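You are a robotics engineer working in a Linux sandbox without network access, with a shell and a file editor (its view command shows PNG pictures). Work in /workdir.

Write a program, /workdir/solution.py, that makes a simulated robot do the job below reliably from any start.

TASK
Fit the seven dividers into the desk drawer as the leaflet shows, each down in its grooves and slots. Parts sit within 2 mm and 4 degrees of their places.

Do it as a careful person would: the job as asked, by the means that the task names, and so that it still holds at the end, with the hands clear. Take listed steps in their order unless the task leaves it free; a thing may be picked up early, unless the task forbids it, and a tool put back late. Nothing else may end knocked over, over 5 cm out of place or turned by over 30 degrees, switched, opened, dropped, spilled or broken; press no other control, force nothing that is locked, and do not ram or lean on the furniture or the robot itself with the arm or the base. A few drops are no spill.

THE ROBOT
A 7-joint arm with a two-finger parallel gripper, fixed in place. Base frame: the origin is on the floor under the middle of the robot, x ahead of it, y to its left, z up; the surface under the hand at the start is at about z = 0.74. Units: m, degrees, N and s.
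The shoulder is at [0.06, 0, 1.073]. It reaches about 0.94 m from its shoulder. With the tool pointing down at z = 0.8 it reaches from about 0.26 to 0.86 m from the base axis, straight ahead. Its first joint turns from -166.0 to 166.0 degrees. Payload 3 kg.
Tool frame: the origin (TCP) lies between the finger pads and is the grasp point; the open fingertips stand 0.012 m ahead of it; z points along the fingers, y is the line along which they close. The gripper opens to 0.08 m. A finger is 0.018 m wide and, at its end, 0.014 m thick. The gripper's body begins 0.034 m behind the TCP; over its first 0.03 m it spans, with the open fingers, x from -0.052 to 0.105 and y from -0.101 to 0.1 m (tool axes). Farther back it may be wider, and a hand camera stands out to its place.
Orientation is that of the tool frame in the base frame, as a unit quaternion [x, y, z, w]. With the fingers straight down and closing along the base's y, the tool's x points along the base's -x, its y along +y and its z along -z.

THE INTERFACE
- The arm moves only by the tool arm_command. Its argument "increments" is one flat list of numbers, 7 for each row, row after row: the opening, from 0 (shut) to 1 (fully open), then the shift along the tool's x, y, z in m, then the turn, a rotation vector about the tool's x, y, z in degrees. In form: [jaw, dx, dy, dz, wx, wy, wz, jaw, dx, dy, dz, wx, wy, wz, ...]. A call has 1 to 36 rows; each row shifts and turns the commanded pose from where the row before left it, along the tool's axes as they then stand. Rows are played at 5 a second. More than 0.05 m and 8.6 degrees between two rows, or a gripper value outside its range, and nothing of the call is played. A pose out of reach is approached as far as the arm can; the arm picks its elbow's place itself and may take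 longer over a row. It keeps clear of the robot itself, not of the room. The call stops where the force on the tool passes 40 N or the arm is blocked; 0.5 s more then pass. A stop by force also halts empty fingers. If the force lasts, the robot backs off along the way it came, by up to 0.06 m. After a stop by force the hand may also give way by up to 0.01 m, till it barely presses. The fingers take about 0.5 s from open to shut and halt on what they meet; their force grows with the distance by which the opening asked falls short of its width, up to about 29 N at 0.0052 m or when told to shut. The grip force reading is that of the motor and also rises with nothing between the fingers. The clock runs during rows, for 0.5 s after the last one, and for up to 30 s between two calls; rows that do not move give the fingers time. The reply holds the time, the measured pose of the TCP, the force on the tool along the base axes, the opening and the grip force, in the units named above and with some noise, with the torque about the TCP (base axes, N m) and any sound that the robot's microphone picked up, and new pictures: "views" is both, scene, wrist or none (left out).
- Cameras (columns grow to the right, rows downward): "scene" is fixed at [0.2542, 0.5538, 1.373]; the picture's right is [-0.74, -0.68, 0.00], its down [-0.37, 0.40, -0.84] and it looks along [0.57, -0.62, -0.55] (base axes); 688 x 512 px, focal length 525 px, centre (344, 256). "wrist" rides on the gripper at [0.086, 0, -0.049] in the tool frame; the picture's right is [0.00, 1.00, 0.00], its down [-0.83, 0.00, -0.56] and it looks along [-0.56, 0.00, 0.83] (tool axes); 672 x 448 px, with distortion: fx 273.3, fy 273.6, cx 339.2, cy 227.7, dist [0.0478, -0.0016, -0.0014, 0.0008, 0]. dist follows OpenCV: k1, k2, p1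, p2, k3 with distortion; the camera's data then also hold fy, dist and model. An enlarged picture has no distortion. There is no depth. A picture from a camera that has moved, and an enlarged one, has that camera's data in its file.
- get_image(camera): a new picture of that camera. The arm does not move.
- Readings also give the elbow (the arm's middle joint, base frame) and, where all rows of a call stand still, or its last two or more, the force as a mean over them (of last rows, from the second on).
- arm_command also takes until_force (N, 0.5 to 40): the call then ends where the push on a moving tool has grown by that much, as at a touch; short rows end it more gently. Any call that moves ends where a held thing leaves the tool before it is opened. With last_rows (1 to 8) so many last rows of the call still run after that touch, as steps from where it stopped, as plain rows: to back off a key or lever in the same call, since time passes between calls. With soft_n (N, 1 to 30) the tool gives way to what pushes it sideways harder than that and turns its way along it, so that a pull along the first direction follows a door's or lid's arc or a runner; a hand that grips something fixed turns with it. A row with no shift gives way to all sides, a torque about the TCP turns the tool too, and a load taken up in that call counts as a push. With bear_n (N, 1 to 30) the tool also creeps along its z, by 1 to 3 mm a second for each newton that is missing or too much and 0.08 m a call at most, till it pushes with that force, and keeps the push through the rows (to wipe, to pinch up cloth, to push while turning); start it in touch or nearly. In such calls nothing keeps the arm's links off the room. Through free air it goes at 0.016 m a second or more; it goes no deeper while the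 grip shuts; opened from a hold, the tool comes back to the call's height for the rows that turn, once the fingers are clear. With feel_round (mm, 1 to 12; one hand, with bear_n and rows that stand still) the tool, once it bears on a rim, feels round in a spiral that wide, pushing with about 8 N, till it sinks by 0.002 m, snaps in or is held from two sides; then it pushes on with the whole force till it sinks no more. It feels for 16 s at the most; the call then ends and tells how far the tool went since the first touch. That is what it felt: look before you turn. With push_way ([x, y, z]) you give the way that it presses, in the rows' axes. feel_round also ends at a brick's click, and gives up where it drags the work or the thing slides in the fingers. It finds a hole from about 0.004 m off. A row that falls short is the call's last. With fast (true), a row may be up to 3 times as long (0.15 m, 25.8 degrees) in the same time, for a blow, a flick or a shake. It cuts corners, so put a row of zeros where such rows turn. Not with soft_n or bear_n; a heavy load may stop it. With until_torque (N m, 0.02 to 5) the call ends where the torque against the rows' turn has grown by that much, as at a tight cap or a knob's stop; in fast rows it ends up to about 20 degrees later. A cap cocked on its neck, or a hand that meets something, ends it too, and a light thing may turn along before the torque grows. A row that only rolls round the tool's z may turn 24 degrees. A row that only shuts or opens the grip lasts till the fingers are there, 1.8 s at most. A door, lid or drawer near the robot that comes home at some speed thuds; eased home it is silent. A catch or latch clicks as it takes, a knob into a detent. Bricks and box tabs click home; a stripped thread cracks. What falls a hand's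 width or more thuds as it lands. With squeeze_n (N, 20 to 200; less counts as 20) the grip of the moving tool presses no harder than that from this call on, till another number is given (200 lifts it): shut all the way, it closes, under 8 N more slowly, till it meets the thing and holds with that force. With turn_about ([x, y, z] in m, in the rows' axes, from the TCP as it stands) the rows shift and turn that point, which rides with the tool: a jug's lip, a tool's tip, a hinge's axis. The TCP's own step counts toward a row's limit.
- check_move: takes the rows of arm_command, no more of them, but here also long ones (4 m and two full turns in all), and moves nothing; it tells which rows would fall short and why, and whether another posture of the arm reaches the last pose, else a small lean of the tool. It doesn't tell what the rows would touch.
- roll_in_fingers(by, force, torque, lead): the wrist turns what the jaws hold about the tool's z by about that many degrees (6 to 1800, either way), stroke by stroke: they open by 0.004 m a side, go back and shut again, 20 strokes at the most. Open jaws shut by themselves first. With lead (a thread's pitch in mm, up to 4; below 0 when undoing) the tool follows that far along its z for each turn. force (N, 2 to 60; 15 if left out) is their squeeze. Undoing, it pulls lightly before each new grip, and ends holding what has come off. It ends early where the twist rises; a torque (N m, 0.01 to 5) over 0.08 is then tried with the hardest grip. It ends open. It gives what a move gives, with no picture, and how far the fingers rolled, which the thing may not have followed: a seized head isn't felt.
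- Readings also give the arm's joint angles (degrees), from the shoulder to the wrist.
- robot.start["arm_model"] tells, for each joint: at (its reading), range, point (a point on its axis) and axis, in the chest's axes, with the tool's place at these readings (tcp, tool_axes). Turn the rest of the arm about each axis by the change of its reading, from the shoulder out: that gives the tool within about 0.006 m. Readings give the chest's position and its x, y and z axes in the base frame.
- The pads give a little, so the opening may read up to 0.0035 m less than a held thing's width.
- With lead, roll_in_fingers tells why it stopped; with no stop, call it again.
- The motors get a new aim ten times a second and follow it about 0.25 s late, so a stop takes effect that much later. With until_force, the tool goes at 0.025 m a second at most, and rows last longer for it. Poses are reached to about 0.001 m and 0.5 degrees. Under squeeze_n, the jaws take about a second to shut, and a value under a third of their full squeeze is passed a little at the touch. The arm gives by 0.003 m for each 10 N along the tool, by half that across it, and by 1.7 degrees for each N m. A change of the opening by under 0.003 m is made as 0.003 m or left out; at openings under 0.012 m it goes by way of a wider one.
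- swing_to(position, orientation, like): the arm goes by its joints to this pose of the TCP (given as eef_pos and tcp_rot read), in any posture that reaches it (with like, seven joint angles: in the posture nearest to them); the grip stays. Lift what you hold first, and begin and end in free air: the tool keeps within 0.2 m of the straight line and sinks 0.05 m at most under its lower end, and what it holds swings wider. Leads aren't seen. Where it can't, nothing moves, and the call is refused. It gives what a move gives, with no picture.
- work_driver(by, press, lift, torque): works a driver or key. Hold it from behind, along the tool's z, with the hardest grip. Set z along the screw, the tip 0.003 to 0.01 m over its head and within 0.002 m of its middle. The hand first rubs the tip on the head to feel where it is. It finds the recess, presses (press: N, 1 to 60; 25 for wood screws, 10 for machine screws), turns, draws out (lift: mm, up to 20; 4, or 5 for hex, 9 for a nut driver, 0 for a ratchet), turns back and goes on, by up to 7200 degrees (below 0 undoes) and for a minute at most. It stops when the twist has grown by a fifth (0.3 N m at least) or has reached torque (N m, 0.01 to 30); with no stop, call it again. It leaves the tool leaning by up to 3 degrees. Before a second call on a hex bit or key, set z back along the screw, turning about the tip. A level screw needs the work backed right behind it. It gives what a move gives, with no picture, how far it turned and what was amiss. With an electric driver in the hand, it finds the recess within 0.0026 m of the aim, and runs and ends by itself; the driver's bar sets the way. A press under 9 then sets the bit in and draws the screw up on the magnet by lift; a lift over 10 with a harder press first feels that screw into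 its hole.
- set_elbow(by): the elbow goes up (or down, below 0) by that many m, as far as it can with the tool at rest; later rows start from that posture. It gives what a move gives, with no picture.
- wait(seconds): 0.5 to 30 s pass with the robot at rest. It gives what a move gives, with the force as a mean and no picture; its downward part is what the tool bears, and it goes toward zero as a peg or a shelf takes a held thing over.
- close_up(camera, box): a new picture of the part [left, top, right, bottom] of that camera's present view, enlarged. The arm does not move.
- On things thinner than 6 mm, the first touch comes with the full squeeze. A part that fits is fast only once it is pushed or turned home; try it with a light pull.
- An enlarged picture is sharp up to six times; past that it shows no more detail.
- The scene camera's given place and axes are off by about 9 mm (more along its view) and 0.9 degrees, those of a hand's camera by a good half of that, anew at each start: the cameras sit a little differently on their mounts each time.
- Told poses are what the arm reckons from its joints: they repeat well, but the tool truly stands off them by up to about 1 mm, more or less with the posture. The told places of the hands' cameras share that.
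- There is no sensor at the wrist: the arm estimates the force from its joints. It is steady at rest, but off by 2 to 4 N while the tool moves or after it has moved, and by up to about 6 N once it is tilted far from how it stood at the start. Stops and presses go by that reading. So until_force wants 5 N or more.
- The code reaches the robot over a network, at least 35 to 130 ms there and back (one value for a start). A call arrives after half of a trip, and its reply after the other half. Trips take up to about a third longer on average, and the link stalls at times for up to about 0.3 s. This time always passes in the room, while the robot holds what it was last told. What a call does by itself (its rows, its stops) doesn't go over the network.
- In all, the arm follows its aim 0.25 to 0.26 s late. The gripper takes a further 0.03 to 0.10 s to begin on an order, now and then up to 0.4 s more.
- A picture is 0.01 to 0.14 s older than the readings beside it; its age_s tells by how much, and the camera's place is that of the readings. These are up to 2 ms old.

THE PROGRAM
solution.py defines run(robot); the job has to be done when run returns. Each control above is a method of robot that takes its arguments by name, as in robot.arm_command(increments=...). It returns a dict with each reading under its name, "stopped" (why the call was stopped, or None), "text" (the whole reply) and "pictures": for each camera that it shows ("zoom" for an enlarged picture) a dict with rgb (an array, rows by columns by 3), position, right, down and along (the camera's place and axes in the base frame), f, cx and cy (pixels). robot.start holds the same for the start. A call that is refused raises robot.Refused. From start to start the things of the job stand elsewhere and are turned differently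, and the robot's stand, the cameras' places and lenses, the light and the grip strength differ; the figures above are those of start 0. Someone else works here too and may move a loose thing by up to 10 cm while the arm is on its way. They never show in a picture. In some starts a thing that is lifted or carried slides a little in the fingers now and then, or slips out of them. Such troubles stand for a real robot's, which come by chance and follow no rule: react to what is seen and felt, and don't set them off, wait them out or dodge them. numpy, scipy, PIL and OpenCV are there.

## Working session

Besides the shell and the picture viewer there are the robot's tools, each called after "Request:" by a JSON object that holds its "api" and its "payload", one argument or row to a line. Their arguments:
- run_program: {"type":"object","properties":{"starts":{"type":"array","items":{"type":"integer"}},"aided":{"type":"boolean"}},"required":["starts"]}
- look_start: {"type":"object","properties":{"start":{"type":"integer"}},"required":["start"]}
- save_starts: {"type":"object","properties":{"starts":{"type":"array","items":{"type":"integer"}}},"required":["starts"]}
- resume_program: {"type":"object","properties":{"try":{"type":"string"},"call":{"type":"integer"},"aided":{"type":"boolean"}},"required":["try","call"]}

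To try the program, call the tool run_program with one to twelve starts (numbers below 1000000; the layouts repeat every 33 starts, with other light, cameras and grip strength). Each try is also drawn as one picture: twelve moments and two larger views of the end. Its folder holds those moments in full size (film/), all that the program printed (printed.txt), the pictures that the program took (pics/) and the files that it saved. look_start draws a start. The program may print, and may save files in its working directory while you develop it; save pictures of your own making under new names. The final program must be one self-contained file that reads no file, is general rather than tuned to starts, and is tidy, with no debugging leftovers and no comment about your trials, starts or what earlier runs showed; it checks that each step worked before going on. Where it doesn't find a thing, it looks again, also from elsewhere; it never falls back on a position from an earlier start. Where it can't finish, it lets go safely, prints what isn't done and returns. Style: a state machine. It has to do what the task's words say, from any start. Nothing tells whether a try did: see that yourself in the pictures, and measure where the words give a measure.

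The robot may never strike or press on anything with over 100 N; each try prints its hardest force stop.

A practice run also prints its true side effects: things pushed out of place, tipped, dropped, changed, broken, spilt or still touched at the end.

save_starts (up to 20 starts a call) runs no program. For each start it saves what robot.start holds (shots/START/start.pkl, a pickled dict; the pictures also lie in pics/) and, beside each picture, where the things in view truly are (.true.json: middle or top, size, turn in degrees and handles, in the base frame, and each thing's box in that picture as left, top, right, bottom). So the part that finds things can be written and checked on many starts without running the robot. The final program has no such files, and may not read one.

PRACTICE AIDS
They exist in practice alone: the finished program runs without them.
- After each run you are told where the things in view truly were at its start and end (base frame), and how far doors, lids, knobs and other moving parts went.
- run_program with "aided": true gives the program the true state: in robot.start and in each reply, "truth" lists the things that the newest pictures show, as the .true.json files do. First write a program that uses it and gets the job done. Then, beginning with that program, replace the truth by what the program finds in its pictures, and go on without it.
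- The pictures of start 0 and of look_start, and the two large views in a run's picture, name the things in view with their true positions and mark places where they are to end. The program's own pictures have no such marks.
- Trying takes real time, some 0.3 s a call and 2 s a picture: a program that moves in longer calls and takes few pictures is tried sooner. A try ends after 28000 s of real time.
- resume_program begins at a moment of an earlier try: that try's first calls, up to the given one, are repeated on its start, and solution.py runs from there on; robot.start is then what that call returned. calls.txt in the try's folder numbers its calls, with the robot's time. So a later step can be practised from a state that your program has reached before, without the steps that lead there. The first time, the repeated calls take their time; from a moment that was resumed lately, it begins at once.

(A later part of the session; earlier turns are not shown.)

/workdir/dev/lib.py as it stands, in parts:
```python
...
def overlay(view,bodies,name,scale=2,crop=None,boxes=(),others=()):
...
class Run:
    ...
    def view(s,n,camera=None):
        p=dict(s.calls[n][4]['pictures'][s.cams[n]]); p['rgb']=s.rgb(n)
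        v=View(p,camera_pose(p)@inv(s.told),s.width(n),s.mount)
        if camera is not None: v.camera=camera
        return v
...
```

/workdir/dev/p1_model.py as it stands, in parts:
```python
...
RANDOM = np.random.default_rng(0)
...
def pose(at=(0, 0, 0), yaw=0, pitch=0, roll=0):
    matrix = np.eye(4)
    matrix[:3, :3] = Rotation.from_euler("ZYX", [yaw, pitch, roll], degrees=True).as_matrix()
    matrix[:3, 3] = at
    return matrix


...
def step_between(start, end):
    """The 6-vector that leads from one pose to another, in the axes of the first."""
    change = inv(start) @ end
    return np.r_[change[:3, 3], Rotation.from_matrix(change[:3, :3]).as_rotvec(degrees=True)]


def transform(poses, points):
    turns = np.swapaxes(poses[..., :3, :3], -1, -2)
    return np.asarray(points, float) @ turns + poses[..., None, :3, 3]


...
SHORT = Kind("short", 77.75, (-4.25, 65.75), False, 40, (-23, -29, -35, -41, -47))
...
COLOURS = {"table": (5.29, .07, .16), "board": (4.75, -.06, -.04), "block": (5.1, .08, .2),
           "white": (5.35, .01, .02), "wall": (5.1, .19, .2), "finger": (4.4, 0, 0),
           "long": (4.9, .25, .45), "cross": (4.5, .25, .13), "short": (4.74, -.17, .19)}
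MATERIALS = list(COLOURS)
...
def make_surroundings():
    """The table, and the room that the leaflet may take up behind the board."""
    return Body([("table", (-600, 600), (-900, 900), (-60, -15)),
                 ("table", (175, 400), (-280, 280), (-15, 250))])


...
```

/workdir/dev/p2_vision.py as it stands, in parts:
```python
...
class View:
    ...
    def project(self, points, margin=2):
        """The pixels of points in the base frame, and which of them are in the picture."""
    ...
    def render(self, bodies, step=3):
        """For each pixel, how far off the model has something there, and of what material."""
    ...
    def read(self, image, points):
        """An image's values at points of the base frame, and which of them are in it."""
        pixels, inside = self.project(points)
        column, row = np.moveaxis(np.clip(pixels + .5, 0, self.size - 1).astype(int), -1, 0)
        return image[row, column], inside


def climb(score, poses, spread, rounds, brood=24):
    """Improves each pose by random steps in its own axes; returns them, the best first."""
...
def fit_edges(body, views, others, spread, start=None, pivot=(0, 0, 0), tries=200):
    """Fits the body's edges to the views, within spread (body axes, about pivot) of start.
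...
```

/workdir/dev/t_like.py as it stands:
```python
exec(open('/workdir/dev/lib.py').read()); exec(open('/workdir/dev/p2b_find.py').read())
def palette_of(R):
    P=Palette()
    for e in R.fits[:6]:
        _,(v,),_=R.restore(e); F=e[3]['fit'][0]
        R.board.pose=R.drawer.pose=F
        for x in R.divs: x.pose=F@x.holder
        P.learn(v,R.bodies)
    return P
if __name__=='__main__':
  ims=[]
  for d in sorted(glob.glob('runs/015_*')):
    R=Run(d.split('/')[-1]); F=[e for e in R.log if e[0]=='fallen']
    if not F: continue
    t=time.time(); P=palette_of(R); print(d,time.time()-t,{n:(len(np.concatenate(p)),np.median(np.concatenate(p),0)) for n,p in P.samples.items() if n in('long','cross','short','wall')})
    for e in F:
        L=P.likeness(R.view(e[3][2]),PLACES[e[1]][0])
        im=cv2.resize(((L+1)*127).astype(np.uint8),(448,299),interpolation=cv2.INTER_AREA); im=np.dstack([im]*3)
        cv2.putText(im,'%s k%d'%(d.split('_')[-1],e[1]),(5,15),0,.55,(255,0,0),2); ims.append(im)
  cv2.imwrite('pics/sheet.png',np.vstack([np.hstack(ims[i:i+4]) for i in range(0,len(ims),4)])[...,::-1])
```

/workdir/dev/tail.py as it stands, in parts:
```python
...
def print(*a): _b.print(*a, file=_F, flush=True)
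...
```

View /workdir/pics/sheet.png

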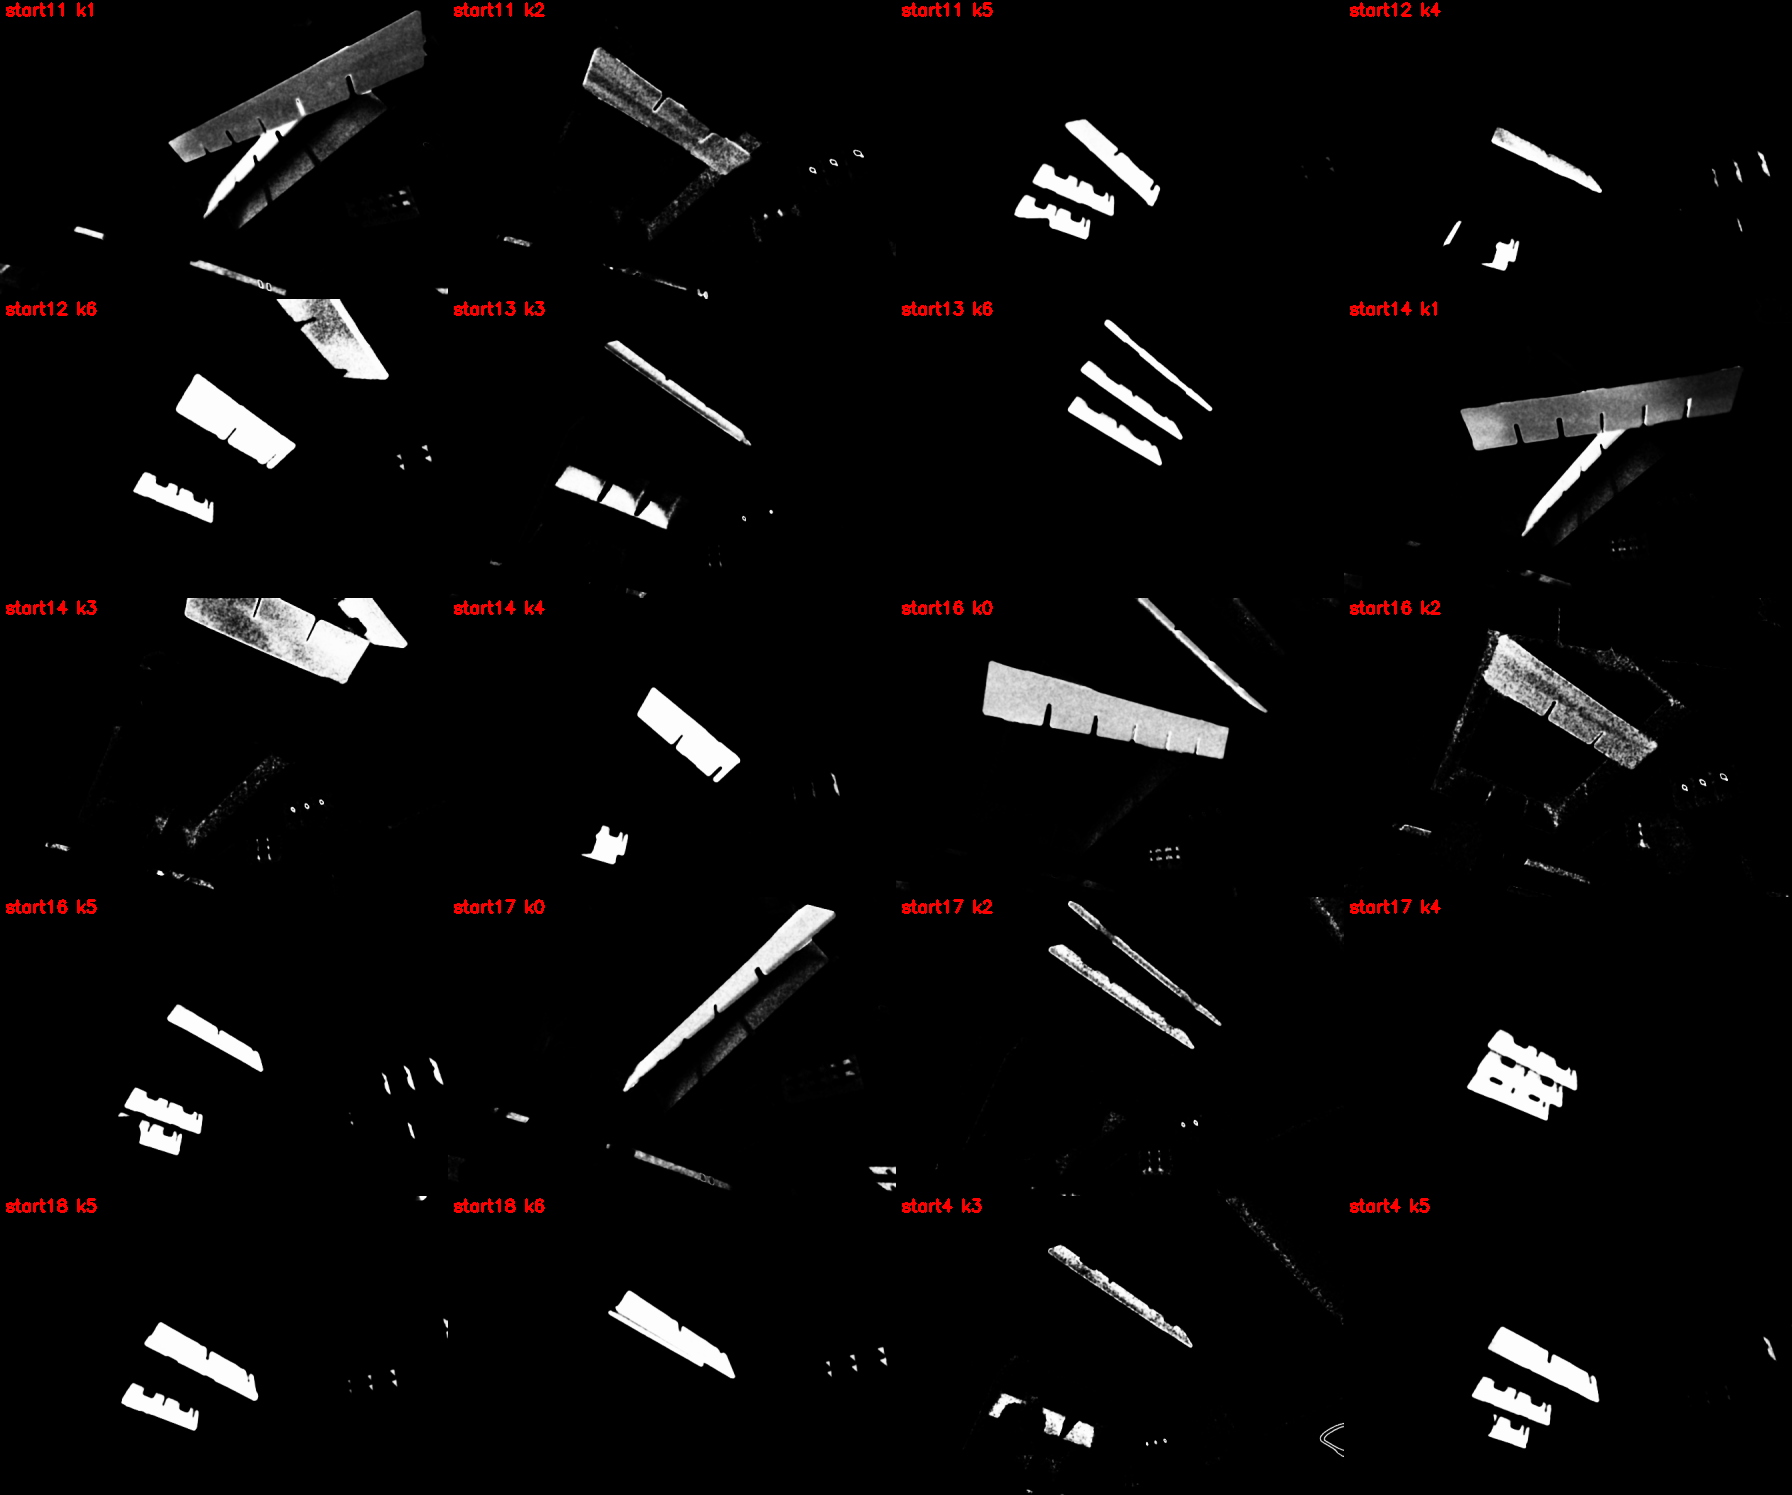

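```bash
cd /workdir; cat > dev/t_tone.py <<'E'
__name__='x'
exec(open('/workdir/dev/t_like.py').read())
def patch(R,n,xy):
    x,y=(np.array(xy)*1.5).astype(int); return R.rgb(n)[y-3:y+4,x-3:x+4].reshape(-1,3).mean(0)
for name,pts in (('015_start11',[(0,'long flat',(380,60)),(0,'long flat',(200,135)),(0,'long shade',(240,175)),(0,'wall shade',(330,140)),(0,'wall top',(330,50)),(1,'cross flat',(180,85)),(1,'cross flat',(260,140)),(2,'cross flat',(400,30)),(2,'short flat',(200,140))]),('015_start14',[(0,'long flat',(140,130)),(0,'long flat',(370,95)),(1,'cross flat',(230,15)),(1,'cross up',(380,20))])):
    R=Run(name); F=[e for e in R.log if e[0]=='fallen']; P=palette_of(R)
    for k in ('long','cross','wall','short'):
        S=np.concatenate(P.samples[k]); 
        for q in ((0,.1),(.45,.55),(.9,1)):
            lo,hi=np.quantile(S[:,0],q); m=np.median(S[(S[:,0]>=lo)&(S[:,0]<=hi)],0)
            g=m[0]-(m[1]-m[2])/3; rgb=np.exp([g+m[1],g,g-m[2]])-10
            l=np.log(rgb/(280-rgb))
            print(name,k,q,m,rgb.round(),-np.diff(l))
    for i,lab,xy in pts:
        rgb=patch(R,F[i][3][2],xy); l=np.log(rgb+10); l2=np.log(rgb/(280-rgb))
        print('   ',lab,np.r_[l.mean(),-np.diff(l)],rgb.round(),-np.diff(l2))
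E
python3 dev/t_tone.py
```

```text
015_start11 long (0, 0.1) [4.5  0.22 0.24] [102.  80.  61.] [0.36 0.37]
015_start11 long (0.45, 0.55) [4.65 0.25 0.33] [128.  98.  67.] [0.46 0.53]
015_start11 long (0.9, 1) [4.98 0.17 0.35] [172. 144.  99.] [0.41 0.67]
015_start11 cross (0, 0.1) [4.33 0.17 0.08] [78. 64. 58.] [0.26 0.12]
015_start11 cross (0.45, 0.55) [4.39 0.23 0.14] [89. 69. 58.] [0.36 0.21]
015_start11 cross (0.9, 1) [4.69 0.22 0.16] [123.  96.  80.] [0.39 0.26]
015_start11 wall (0, 0.1) [4.54 0.13 0.14] [96. 84. 72.] [0.21 0.22]
015_start11 wall (0.45, 0.55) [4.92 0.16 0.21] [154. 130. 103.] [0.36 0.39]
015_start11 wall (0.9, 1) [5.27 0.1  0.17] [209. 189. 158.] [0.36 0.47]
015_start11 short (0, 0.1) [ 4.56 -0.19  0.16] [79. 98. 81.] [-0.3   0.27]
015_start11 short (0.45, 0.55) [ 4.74 -0.22  0.21] [ 95. 122.  97.] [-0.4   0.37]
015_start11 short (0.9, 1) [ 4.86 -0.23  0.22] [109. 139. 110.] [-0.44  0.42]
    long flat [5.16 0.14 0.42] [211. 181. 115.] [0.51 0.96]
    long flat [5.11 0.15 0.43] [202. 172. 108.] [0.49 0.92]
    long shade [4.67 0.22 0.34] [128. 101.  69.] [0.41 0.54]
    wall shade [4.64 0.19 0.21] [116.  94.  75.] [0.34 0.33]
    wall top [4.94 0.1  0.14] [146. 132. 113.] [0.21 0.27]
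    cross flat [4.88 0.3  0.24] [164. 119.  91.] [0.65 0.42]
    cross flat [4.83 0.29 0.26] [155. 113.  85.] [0.61 0.44]
    cross flat [4.98 0.27 0.24] [180. 134. 103.] [0.66 0.46]
    short flat [ 4.96 -0.19  0.24] [126. 155. 119.] [-0.41  0.51]
015_start14 long (0, 0.1) [4.41 0.21 0.22] [92. 73. 56.] [0.33 0.33]
015_start14 long (0.45, 0.55) [4.59 0.23 0.28] [116.  90.  65.] [0.4  0.44]
015_start14 long (0.9, 1) [4.88 0.2  0.34] [159. 128.  88.] [0.45 0.61]
015_start14 cross (0, 0.1) [4.26 0.18 0.1 ] [73. 59. 52.] [0.28 0.15]
015_start14 cross (0.45, 0.55) [4.39 0.17 0.1 ] [84. 69. 61.] [0.27 0.15]
015_start14 cross (0.9, 1) [4.62 0.23 0.15] [113.  88.  75.] [0.39 0.24]
015_start14 wall (0, 0.1) [4.5  0.13 0.12] [92. 80. 70.] [0.21 0.19]
015_start14 wall (0.45, 0.55) [4.87 0.16 0.18] [145. 121. 100.] [0.33 0.32]
015_start14 wall (0.9, 1) [5.23 0.12 0.15] [204. 179. 152.] [0.41 0.39]
015_start14 short (0, 0.1) [ 4.44 -0.15  0.13] [71. 83. 72.] [-0.23  0.21]
015_start14 short (0.45, 0.55) [ 4.61 -0.18  0.17] [ 84. 103.  85.] [-0.3   0.29]
015_start14 short (0.9, 1) [ 4.75 -0.19  0.18] [ 99. 121.  99.] [-0.33  0.32]
    long flat [5.2  0.18 0.4 ] [224. 185. 121.] [0.72 0.94]
    long flat [5.38 0.12 0.28] [248. 218. 163.] [0.77 0.93]
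    cross flat [4.9  0.28 0.22] [165. 122.  96.] [0.61 0.4 ]
    cross up [4.77 0.22 0.15] [134. 105.  90.] [0.42 0.25]
```

```bash
cd /workdir; cat > dev/p2b_find.py <<'E'
# ------------------------------------------------------------------ seeing a divider astray

# How a divider's colour changes when its face turns up to the light.
LIT = {"long": (.55, -.08, .09), "cross": (.5, .07, .11), "short": (.25, .01, .04)}
FLIPS = [pose(), pose(roll=180), pose(pitch=180), pose(yaw=180)]


class Palette:
    """The colour of each material in the present light, learnt from views of the known kit."""

    def __init__(self):
        self.samples = {name: np.array([colour]) for name, colour in COLOURS.items()}

    def learn(self, view, bodies):
        colours, materials = view.colours(1)[::3, ::3], view.render(bodies)[1]
        for number, name in enumerate(MATERIALS):
            inside = cv2.erode((materials == number).astype(np.uint8), np.ones((7, 7)))
            self.samples[name] = np.r_[self.samples[name], colours[inside[::3, ::3] > 0]]

    def likeness(self, view, kind):
        """For each pixel, from -1 to 1: whether its colour is that of this kind of divider."""
        colours, odds = view.colours(1), Counter(strange=1)
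        for name, samples in self.samples.items():
            middle = np.median(samples, axis=0)
            distances = norm((samples - middle)[:, 1:], axis=1)
            usual = samples[distances <= np.quantile(distances, .9)] - middle
            spread = usual.T @ usual / len(usual) + np.diag([.15, .014, .014]) ** 2
            for shift in np.linspace(0, LIT.get(name, 0), 3 if name in LIT else 1):
                offsets = colours - middle - shift
                squares = (offsets @ inv(spread) * offsets).sum(2)
                odds[name] += (1 + squares / 6) ** -4.5 / np.sqrt(np.linalg.det(spread))
        return 2 * odds[kind.name] / sum(odds.values()) - 1
E
python3 dev/t_like.py >/dev/null
```

```text
(no output)
```

View /workdir/pics/sheet.png

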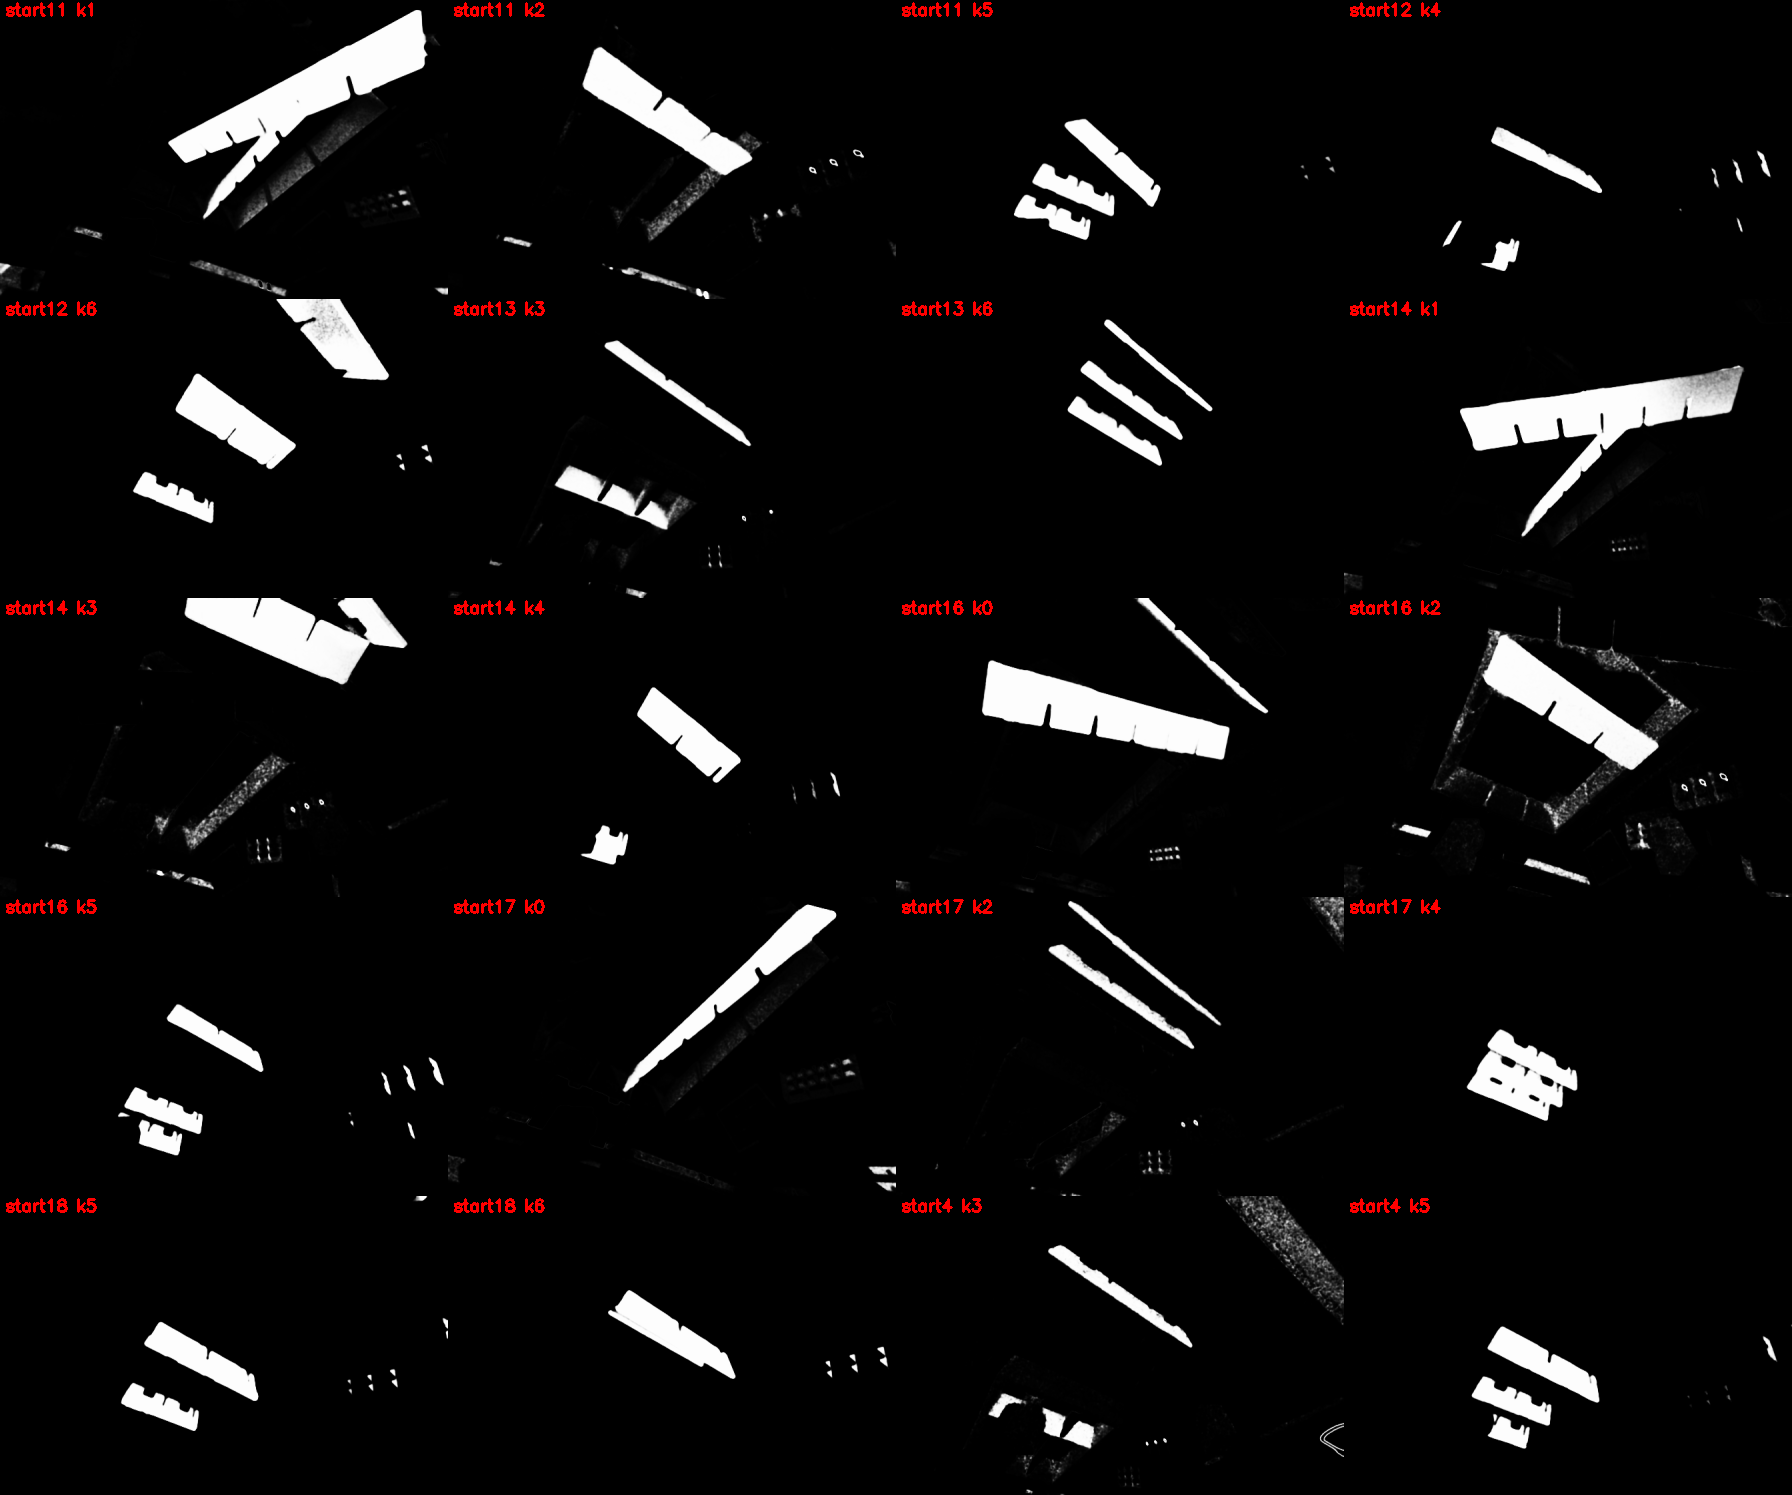

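```bash
cd /workdir; cat >> dev/p2b_find.py <<'E'


def distinct(poses, apart):
    """The poses that differ from all before them by more than that much (per axis)."""
    kept = []
    for candidate in poses:
        if all(norm(step_between(other, candidate) / apart) > 1 for other in kept):
            kept.append(candidate)
    return kept


def stray_poses(kind, views, bodies, palette, frame):
    """The poses in which a divider best covers what has its colour and isn't accounted for."""
    maps = []
    for view in views:
        depth, materials = view.render(bodies)
        known = cv2.dilate((materials == MATERIALS.index(kind.name)).astype(np.uint8), np.ones((5, 5)))
        likeness = palette.likeness(view, kind)
        likeness = np.where(known, np.minimum(likeness, 0), likeness)
        maps.append(np.dstack([cv2.GaussianBlur(likeness, (0, 0), 1), depth]))

    def evidence(points):
        for view, image in zip(views, maps):
            values, inside = view.read(image, points)
            rays = points - view.camera[:3, 3]
            distance = norm(rays, axis=-1)
            yield values[..., 0] * (inside & (distance < values[..., 1] + 2)), rays / distance[..., None]

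    spots = np.array(list(product(np.linspace(2 - kind.half, kind.half - 2, 25), [0], np.linspace(-23, 23, 6))))
    spots[:, 0] += RANDOM.uniform(-2, 2, len(spots))

    def score(poses):
        total = 0
        for values, rays in evidence(transform(poses, spots)):
            facing = np.abs(rays @ poses[:, :3, :3])
            total = total + (values * (facing[..., 1] + .08 * facing[..., 2])).mean(1)
        return total

    room = transform(frame, np.mgrid[-400:260:6, -560:560:6, -13:150:6].reshape(3, -1).T)
    votes = np.array([values for values, _ in evidence(room)])
    votes = (votes + np.minimum(votes, 0)).sum(0)
    hull = room[votes > max(.6, .5 * votes.max())]
    if len(hull) < 10:
        return []
    middles, ends = hull[RANDOM.integers(len(hull), size=(2, 3000))]
    dx, dy, dz = (ends - middles).T
    poses = np.tile(np.eye(4), (len(middles), 1, 1))
    poses[:, :3, 3] = (middles + ends) / 2
    poses[:, :3, :3] = Rotation.from_euler("ZYX", np.c_[
        np.arctan2(dy, dx), -np.arctan2(dz, np.hypot(dx, dy)), RANDOM.uniform(0, np.pi, len(dx))]).as_matrix()
    poses, _ = climb(score, poses[np.argsort(-score(poses))[:30]], (20, 8, 8, 25, 6, 6), 12)
    poses, scores = climb(score, poses[:8], (6, 3, 3, 8, 2, 2), 12)
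    return poses[scores > max(.05, .7 * scores[0])], scores
E
cat > dev/t_find.py <<'E'
__name__='x'
exec(open('/workdir/dev/t_like.py').read())
ims=[]
for d in sorted(glob.glob('runs/015_*')):
    R=Run(d.split('/')[-1]); F=[e for e in R.log if e[0]=='fallen']
    if not F: continue
    P=palette_of(R); S=make_surroundings(); found={}
    for e in F:
        for b,p in zip(R.bodies,e[5]): b.pose=p
        for k,p in found.items(): R.divs[k].pose=p
        S.pose=R.board.pose; D=R.divs[e[1]]
        views=[R.view(n,c) for n,c in zip(e[3],e[4])]
        others=[b for b in R.bodies if b is not D]+[S]
        t=time.time(); poses,scores=stray_poses(D.kind,views,others,P,R.board.pose); t1=time.time()
        cands=distinct([p@f for p in poses for f in FLIPS[:4 if D.kind is SHORT else 2]],(10,5,5,12,4,4))[:8]
        fits=[fit_edges(D,views,others,np.array([4,2,2,5,1.5,1.5]),start=c) for c in cands]
        order=np.argsort([-f.score for f in fits]); f=fits[order[0]]; D.pose=found[e[1]]=f.pose
        tr=min((x for x in e[6] if x['name'].startswith(D.kind.name)),key=lambda x:norm(np.array(x['centre'])*1000-f.pose[:3,3]))
        rel=inv(R.drawer.pose)@f.pose
        print(d[-7:],e[1],'t %.1f %.1f'%(t1-t,time.time()-t1),scores[[0,1,4]],len(cands),order[0],'sup %.2f'%f.support,[round(fits[i].score) for i in order[:3]],'err',f.pose[:3,3]-np.array(tr['centre'])*1000,'tilt',tr['tilt'],round(np.degrees(np.arccos(f.pose[2,2]))),'moved',step_between(cands[order[0]],f.pose).round(1))
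        im=overlay(views[2],[D],None,1,others=others); im=cv2.resize(im,(448,299),interpolation=cv2.INTER_AREA)
        cv2.putText(im,'%s k%d'%(d.split('_')[-1],e[1]),(5,15),0,.55,(255,0,0),2); ims.append(im)
cv2.imwrite('pics/sheet.png',np.vstack([np.hstack(ims[i:i+4]) for i in range(0,len(ims),4)])[...,::-1])
E
python3 dev/t_find.py
```

```text
start11 1 t 2.5 1.8 [2.23 2.22 2.21] 6 5 sup 0.78 [6552, 6552, 6542] err [ 0.04 -0.55  1.03] tilt 86 86 moved [-5.2 -3.6 -0.  -1.4 -0.  -0.5]
start11 2 t 2.4 1.3 [2.52 2.51 2.51] 6 2 sup 0.77 [4346, 4344, 4343] err [ 0.29 -0.15  0.64] tilt 105 105 moved [ 2.3  1.4 -0.1  0.4  0.3 -0.8]
start11 5 t 2.4 0.7 [0.93 0.93 0.92] 4 0 sup 0.79 [3063, 2516, 2334] err [-0.61 -1.13  1.09] tilt 27 27 moved [-0.  -0.9 -2.4 -1.5 -0.7 -0.3]
start12 4 t 2.4 0.7 [1.06 1.05 1.04] 4 3 sup 0.81 [3123, 3002, 2866] err [-0.71 -1.07  0.19] tilt 17 17 moved [-0.9  0.3 -1.5  1.4 -0.5 -0.2]
start12 6 t 2.4 0.7 [2.66 2.66 2.66] 4 1 sup 0.77 [3756, 2627, 2613] err [-0.54 -1.18 -0.24] tilt 90 90 moved [ 1.  -1.1 -0.5 -1.8 -0.2  0.8]
start13 3 t 2.5 0.8 [1.13 1.12 1.11] 4 1 sup 0.85 [3690, 3604, 3445] err [-0.36 -0.29  0.08] tilt 0 0 moved [ 1.3 -0.  -1.  -0.4 -0.4  0.1]
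start13 6 t 2.3 0.7 [1.13 1.11 1.11] 4 3 sup 0.75 [2939, 2735, 2506] err [-0.2  -1.44  0.11] tilt 0 0 moved [ 0.3 -0.4 -3.4  1.1 -0.5  0.1]
start14 1 t 2.4 1.3 [2.21 2.2  2.2 ] 4 3 sup 0.77 [7664, 7663, 4170] err [ 1.19 -1.49  1.38] tilt 84 84 moved [ 6.4 -1.3  0.2  2.2  0.3  0.9]
start14 3 t 2.3 0.8 [2.2  2.2  2.19] 4 0 sup 0.80 [3476, 3475, 2745] err [ 2.15 -1.22  0.23] tilt 81 81 moved [ 0.9  2.2  1.7 -2.8  0.6 -0.9]
start14 4 t 2.5 0.8 [2.57 2.57 2.56] 4 3 sup 0.79 [3717, 2306, 2262] err [ 1.37 -0.92  0.55] tilt 91 91 moved [ 0.7 -1.2  0.3 -1.   0.5 -0.5]
start16 0 t 2.4 1.6 [2.01 2.01 2.  ] 6 0 sup 0.83 [8558, 8548, 8541] err [ 1.82  0.26 -0.27] tilt 58 58 moved [-5.1  1.6  0.6 -2.9 -0.   0.2]
start16 2 t 2.7 1.0 [2.57 2.57 2.55] 4 3 sup 0.81 [4440, 4434, 2801] err [1.27 0.19 0.25] tilt 90 90 moved [ 3.2 -1.4  0.1 -2.1 -0.4  0.7]
start16 5 t 2.6 0.7 [0.99 0.99 0.99] 4 1 sup 0.80 [3042, 2786, 2636] err [ 0.68 -0.28  0.1 ] tilt 0 0 moved [-0.5  0.2 -1.1 -1.4  1.5 -0.4]
start17 0 t 2.6 2.2 [0.69 0.69 0.68] 8 5 sup 0.77 [7427, 7425, 7260] err [ 0.39 -0.81  0.82] tilt 11 11 moved [-7.   1.1  0.4  0.1 -0.9  0. ]
start17 2 t 2.4 1.0 [0.84 0.83 0.77] 8 1 sup 0.79 [3442, 3427, 1150] err [ 0.12 -0.02  0.32] tilt 0 0 moved [-0.3 -0.6 -2.3 -2.2 -1.5 -0.4]
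start17 4 t 2.5 1.4 [1.06 1.05 1.04] 8 0 sup 0.52 [2627, 2617, 2613] err [-0.38 -0.78  0.87] tilt 0 180 moved [ 1.2 -0.9 -0.2 -3.2 -1.   0.3]
start18 5 t 2.6 0.8 [1.2  1.18 1.18] 4 2 sup 0.82 [3310, 2769, 2568] err [-0.98 -0.2  -0.06] tilt 0 0 moved [ 0.5 -0.6 -2.4 -1.7  0.2 -0.1]
start18 6 t 2.4 0.7 [0.61 0.61 0.61] 4 0 sup 0.58 [2449, 2396, 2216] err [ 1.03 -3.43  0.27] tilt 0 172 moved [-0.2  2.4  5.1 -4.8 -1.   0.5]
_start4 3 t 2.4 0.8 [0.87 0.87 0.86] 4 1 sup 0.87 [3671, 3668, 3650] err [ 1.45 -1.64  0.7 ] tilt 0 0 moved [ 1.9  0.1 -1.2  1.  -0.1 -0.2]
_start4 5 t 2.6 0.8 [1.18 1.17 1.17] 4 3 sup 0.86 [3433, 2780, 2611] err [ 1.29 -1.32  0.88] tilt 0 0 moved [ 0.1 -0.  -1.2 -0.1 -0.  -0.1]
```

```bash
cd /workdir; cat > dev/t_one.py <<'E'
__name__='x'
exec(open('/workdir/dev/t_like.py').read())
R=Run('015_start17'); e=[e for e in R.log if e[0]=='fallen'][2]
for b,p in zip(R.bodies,e[5]): b.pose=p
D=R.divs[4]; D.pose=R.board.pose@D.holder
views=[R.view(n,c) for n,c in zip(e[3],e[4])]
others=[b for b in R.bodies if b is not D]
for fl in FLIPS:
  for vs in (views,views[:1],views[1:2],views[2:]):
    f=fit_edges(D,vs,others,np.array([4,2,2,5,1.5,1.5]),start=D.pose@fl); print(round(f.support,2),round(f.score),end=' | ')
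  print()
D.pose=fit_edges(D,views,others,np.array([4,2,2,5,1.5,1.5])).pose
ims=[]
for v in views:
    c=v.project(D.pose[None,:3,3])[0][0].astype(int); c=np.clip(c,(110,90),(562,358))
    ims.append(overlay(v,[D],None,3,crop=(c[0]-110,c[1]-90,c[0]+110,c[1]+90),others=others))
cv2.imwrite('pics/o.png',np.hstack(ims)[...,::-1])
E
python3 dev/t_one.py
```

```text
0.66 2357 | 0.83 498 | 0.72 968 | 0.64 915 | 
0.52 2602 | 0.7 951 | 0.48 837 | 0.48 797 | 
0.48 2435 | 0.68 893 | 0.46 800 | 0.4 763 | 
0.46 1665 | 0.84 545 | 0.44 550 | 0.44 667 | 
```

View /workdir/pics/o.png

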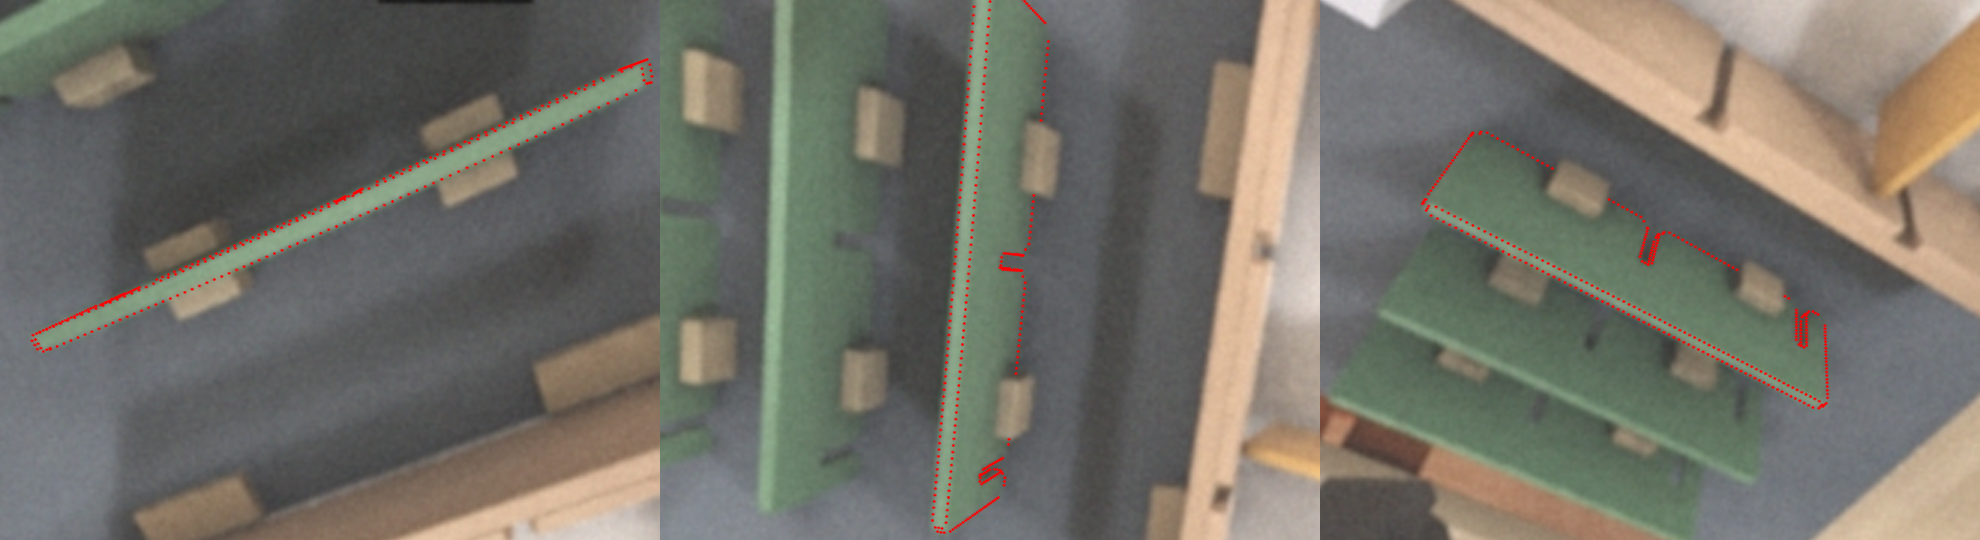

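```bash
cd /workdir; python3 - <<'E'
exec(open('/workdir/dev/lib.py').read())
for d in sorted(glob.glob('runs/015_*')):
    R=Run(d.split('/')[-1]); F=[e for e in R.log if e[0]=='fallen']
    for e in F:
        print(d[-7:],e[1],[(round(f[3]['fit'][1],2),round(f[3]['fit'][2]),f[3]['fit'][3][:3].max().round(2)) for f in R.fits if f[1] in e[3]])
R=Run('014_start0')
for e in R.log:
    if e[0]=='call' and e[2]=='check_move': print(e[4]); break
for d in glob.glob('runs/01[34]*'):
    R=Run(d.split('/')[-1]); print(set(e[4]['text'][:150] for e in R.log if e[0]=='call' and e[2]=='check_move'))
R=Run('015_start11'); print(sorted(set(round(e[4]['width']*1000,1) for e in R.log if e[0]=='call' and 'width' in e[4])))
E
```

```text
start11 1 [(np.float64(0.76), 3005, np.float64(0.06)), (np.float64(0.75), 3931, np.float64(0.04)), (np.float64(0.7), 3434, np.float64(0.06))]
start11 2 [(np.float64(0.57), 1770, np.float64(0.07)), (np.float64(0.62), 2318, np.float64(0.05)), (np.float64(0.65), 2875, np.float64(0.07))]
start11 5 [(np.float64(0.68), 3118, np.float64(0.07)), (np.float64(0.67), 3415, np.float64(0.04)), (np.float64(0.69), 2328, np.float64(0.07))]
start12 4 [(np.float64(0.8), 2532, np.float64(0.06)), (np.float64(0.78), 3657, np.float64(0.04)), (np.float64(0.75), 2947, np.float64(0.07))]
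start12 6 [(np.float64(0.76), 3018, np.float64(0.07)), (np.float64(0.76), 3350, np.float64(0.04)), (np.float64(0.79), 2218, np.float64(0.08))]
start13 3 [(np.float64(0.85), 1136, np.float64(0.14)), (np.float64(0.83), 850, np.float64(0.28)), (np.float64(0.8), 2463, np.float64(0.13))]
start13 6 [(np.float64(0.88), 1980, np.float64(0.21)), (np.float64(0.88), 1894, np.float64(0.22)), (np.float64(0.9), 381, np.float64(0.68))]
start14 1 [(np.float64(0.58), 1859, np.float64(0.07)), (np.float64(0.68), 3246, np.float64(0.05)), (np.float64(0.69), 2887, np.float64(0.09))]
start14 3 [(np.float64(0.72), 1933, np.float64(0.09)), (np.float64(0.73), 2770, np.float64(0.06)), (np.float64(0.72), 2895, np.float64(0.09))]
start14 4 [(np.float64(0.79), 2937, np.float64(0.06)), (np.float64(0.75), 3814, np.float64(0.04)), (np.float64(0.68), 3354, np.float64(0.07))]
start16 0 [(np.float64(0.71), 1821, np.float64(0.11)), (np.float64(0.74), 2093, np.float64(0.06)), (np.float64(0.73), 3128, np.float64(0.07))]
start16 2 [(np.float64(0.7), 2567, np.float64(0.05)), (np.float64(0.71), 3632, np.float64(0.04)), (np.float64(0.69), 3552, np.float64(0.06))]
start16 5 [(np.float64(0.72), 3352, np.float64(0.06)), (np.float64(0.71), 3833, np.float64(0.04)), (np.float64(0.73), 3448, np.float64(0.05))]
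start17 0 [(np.float64(0.82), 3334, np.float64(0.04)), (np.float64(0.79), 3641, np.float64(0.04)), (np.float64(0.8), 3529, np.float64(0.04))]
start17 2 [(np.float64(0.65), 274, np.float64(0.76)), (np.float64(0.7), 528, np.float64(0.44)), (np.float64(0.67), 1857, np.float64(0.18))]
start17 4 [(np.float64(0.8), 3339, np.float64(0.07)), (np.float64(0.78), 3451, np.float64(0.05)), (np.float64(0.83), 2395, np.float64(0.08))]
start18 5 [(np.float64(0.89), 3168, np.float64(0.06)), (np.float64(0.79), 3338, np.float64(0.04)), (np.float64(0.76), 2194, np.float64(0.08))]
start18 6 [(np.float64(0.85), 2789, np.float64(0.07)), (np.float64(0.87), 2946, np.float64(0.06)), (np.float64(0.77), 1756, np.float64(0.11))]
_start4 3 [(0, 0, np.float64(2.0)), (np.float64(0.89), 512, np.float64(0.78)), (np.float64(0.87), 1863, np.float64(0.21))]
_start4 5 [(np.float64(0.83), 3705, np.float64(0.05)), (np.float64(0.78), 3755, np.float64(0.04)), (np.float64(0.81), 3229, np.float64(0.04))]
{'stopped': None, 'text': 'every row is in reach', 'every row is in reach': '', 'pictures': {}}
{'would fall short: row 1 (row 1: joint 5 at its end (1 is at the shoulder); short by 0.011 m and 4.0 degrees; no clear posture reaches the last pose fr', 'would fall short: row 1 (row 1: joint 5 at its end (1 is at the shoulder); short by 0.009 m and 3.0 degrees; no clear posture reaches the last pose fr', 'would fall short: row 1 (row 1: joint 5 at its end (1 is at the shoulder); short by 0.027 m and 10.0 degrees; no clear posture reaches the last pose f', 'would fall short: row 1 (row 1: joint 5 at its end (1 is at the shoulder); short by 0.054 m and 22.0 degrees; another posture of the arm reaches the l', 'would fall short: row 1 (row 1: joint 5 at its end (1 is at the shoulder); short by 0.02 m and 7.0 degrees; no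 clear posture reaches the last pose fro', 'every row is in reach', 'would fall short: row 1 (row 1: joint 5 at its end (1 is at the shoulder); short by 0.053 m and 18.0 degrees; no clear posture reaches the last pose f', 'would fall short: row 1 (row 1: joint 5, 7 at its end (1 is at the shoulder); short by 0.016 m and 5.0 degrees; no clear posture reaches the last pose', 'would fall short: row 1 (row 1: joint 5 at its end (1 is at the shoulder); short by 0.052 m and 20.0 degrees; another posture of the arm reaches the l'}
{'every row is in reach'}
[0.0, 4.1, 16.1, 24.0, 24.2, 24.5, 79.9]
```

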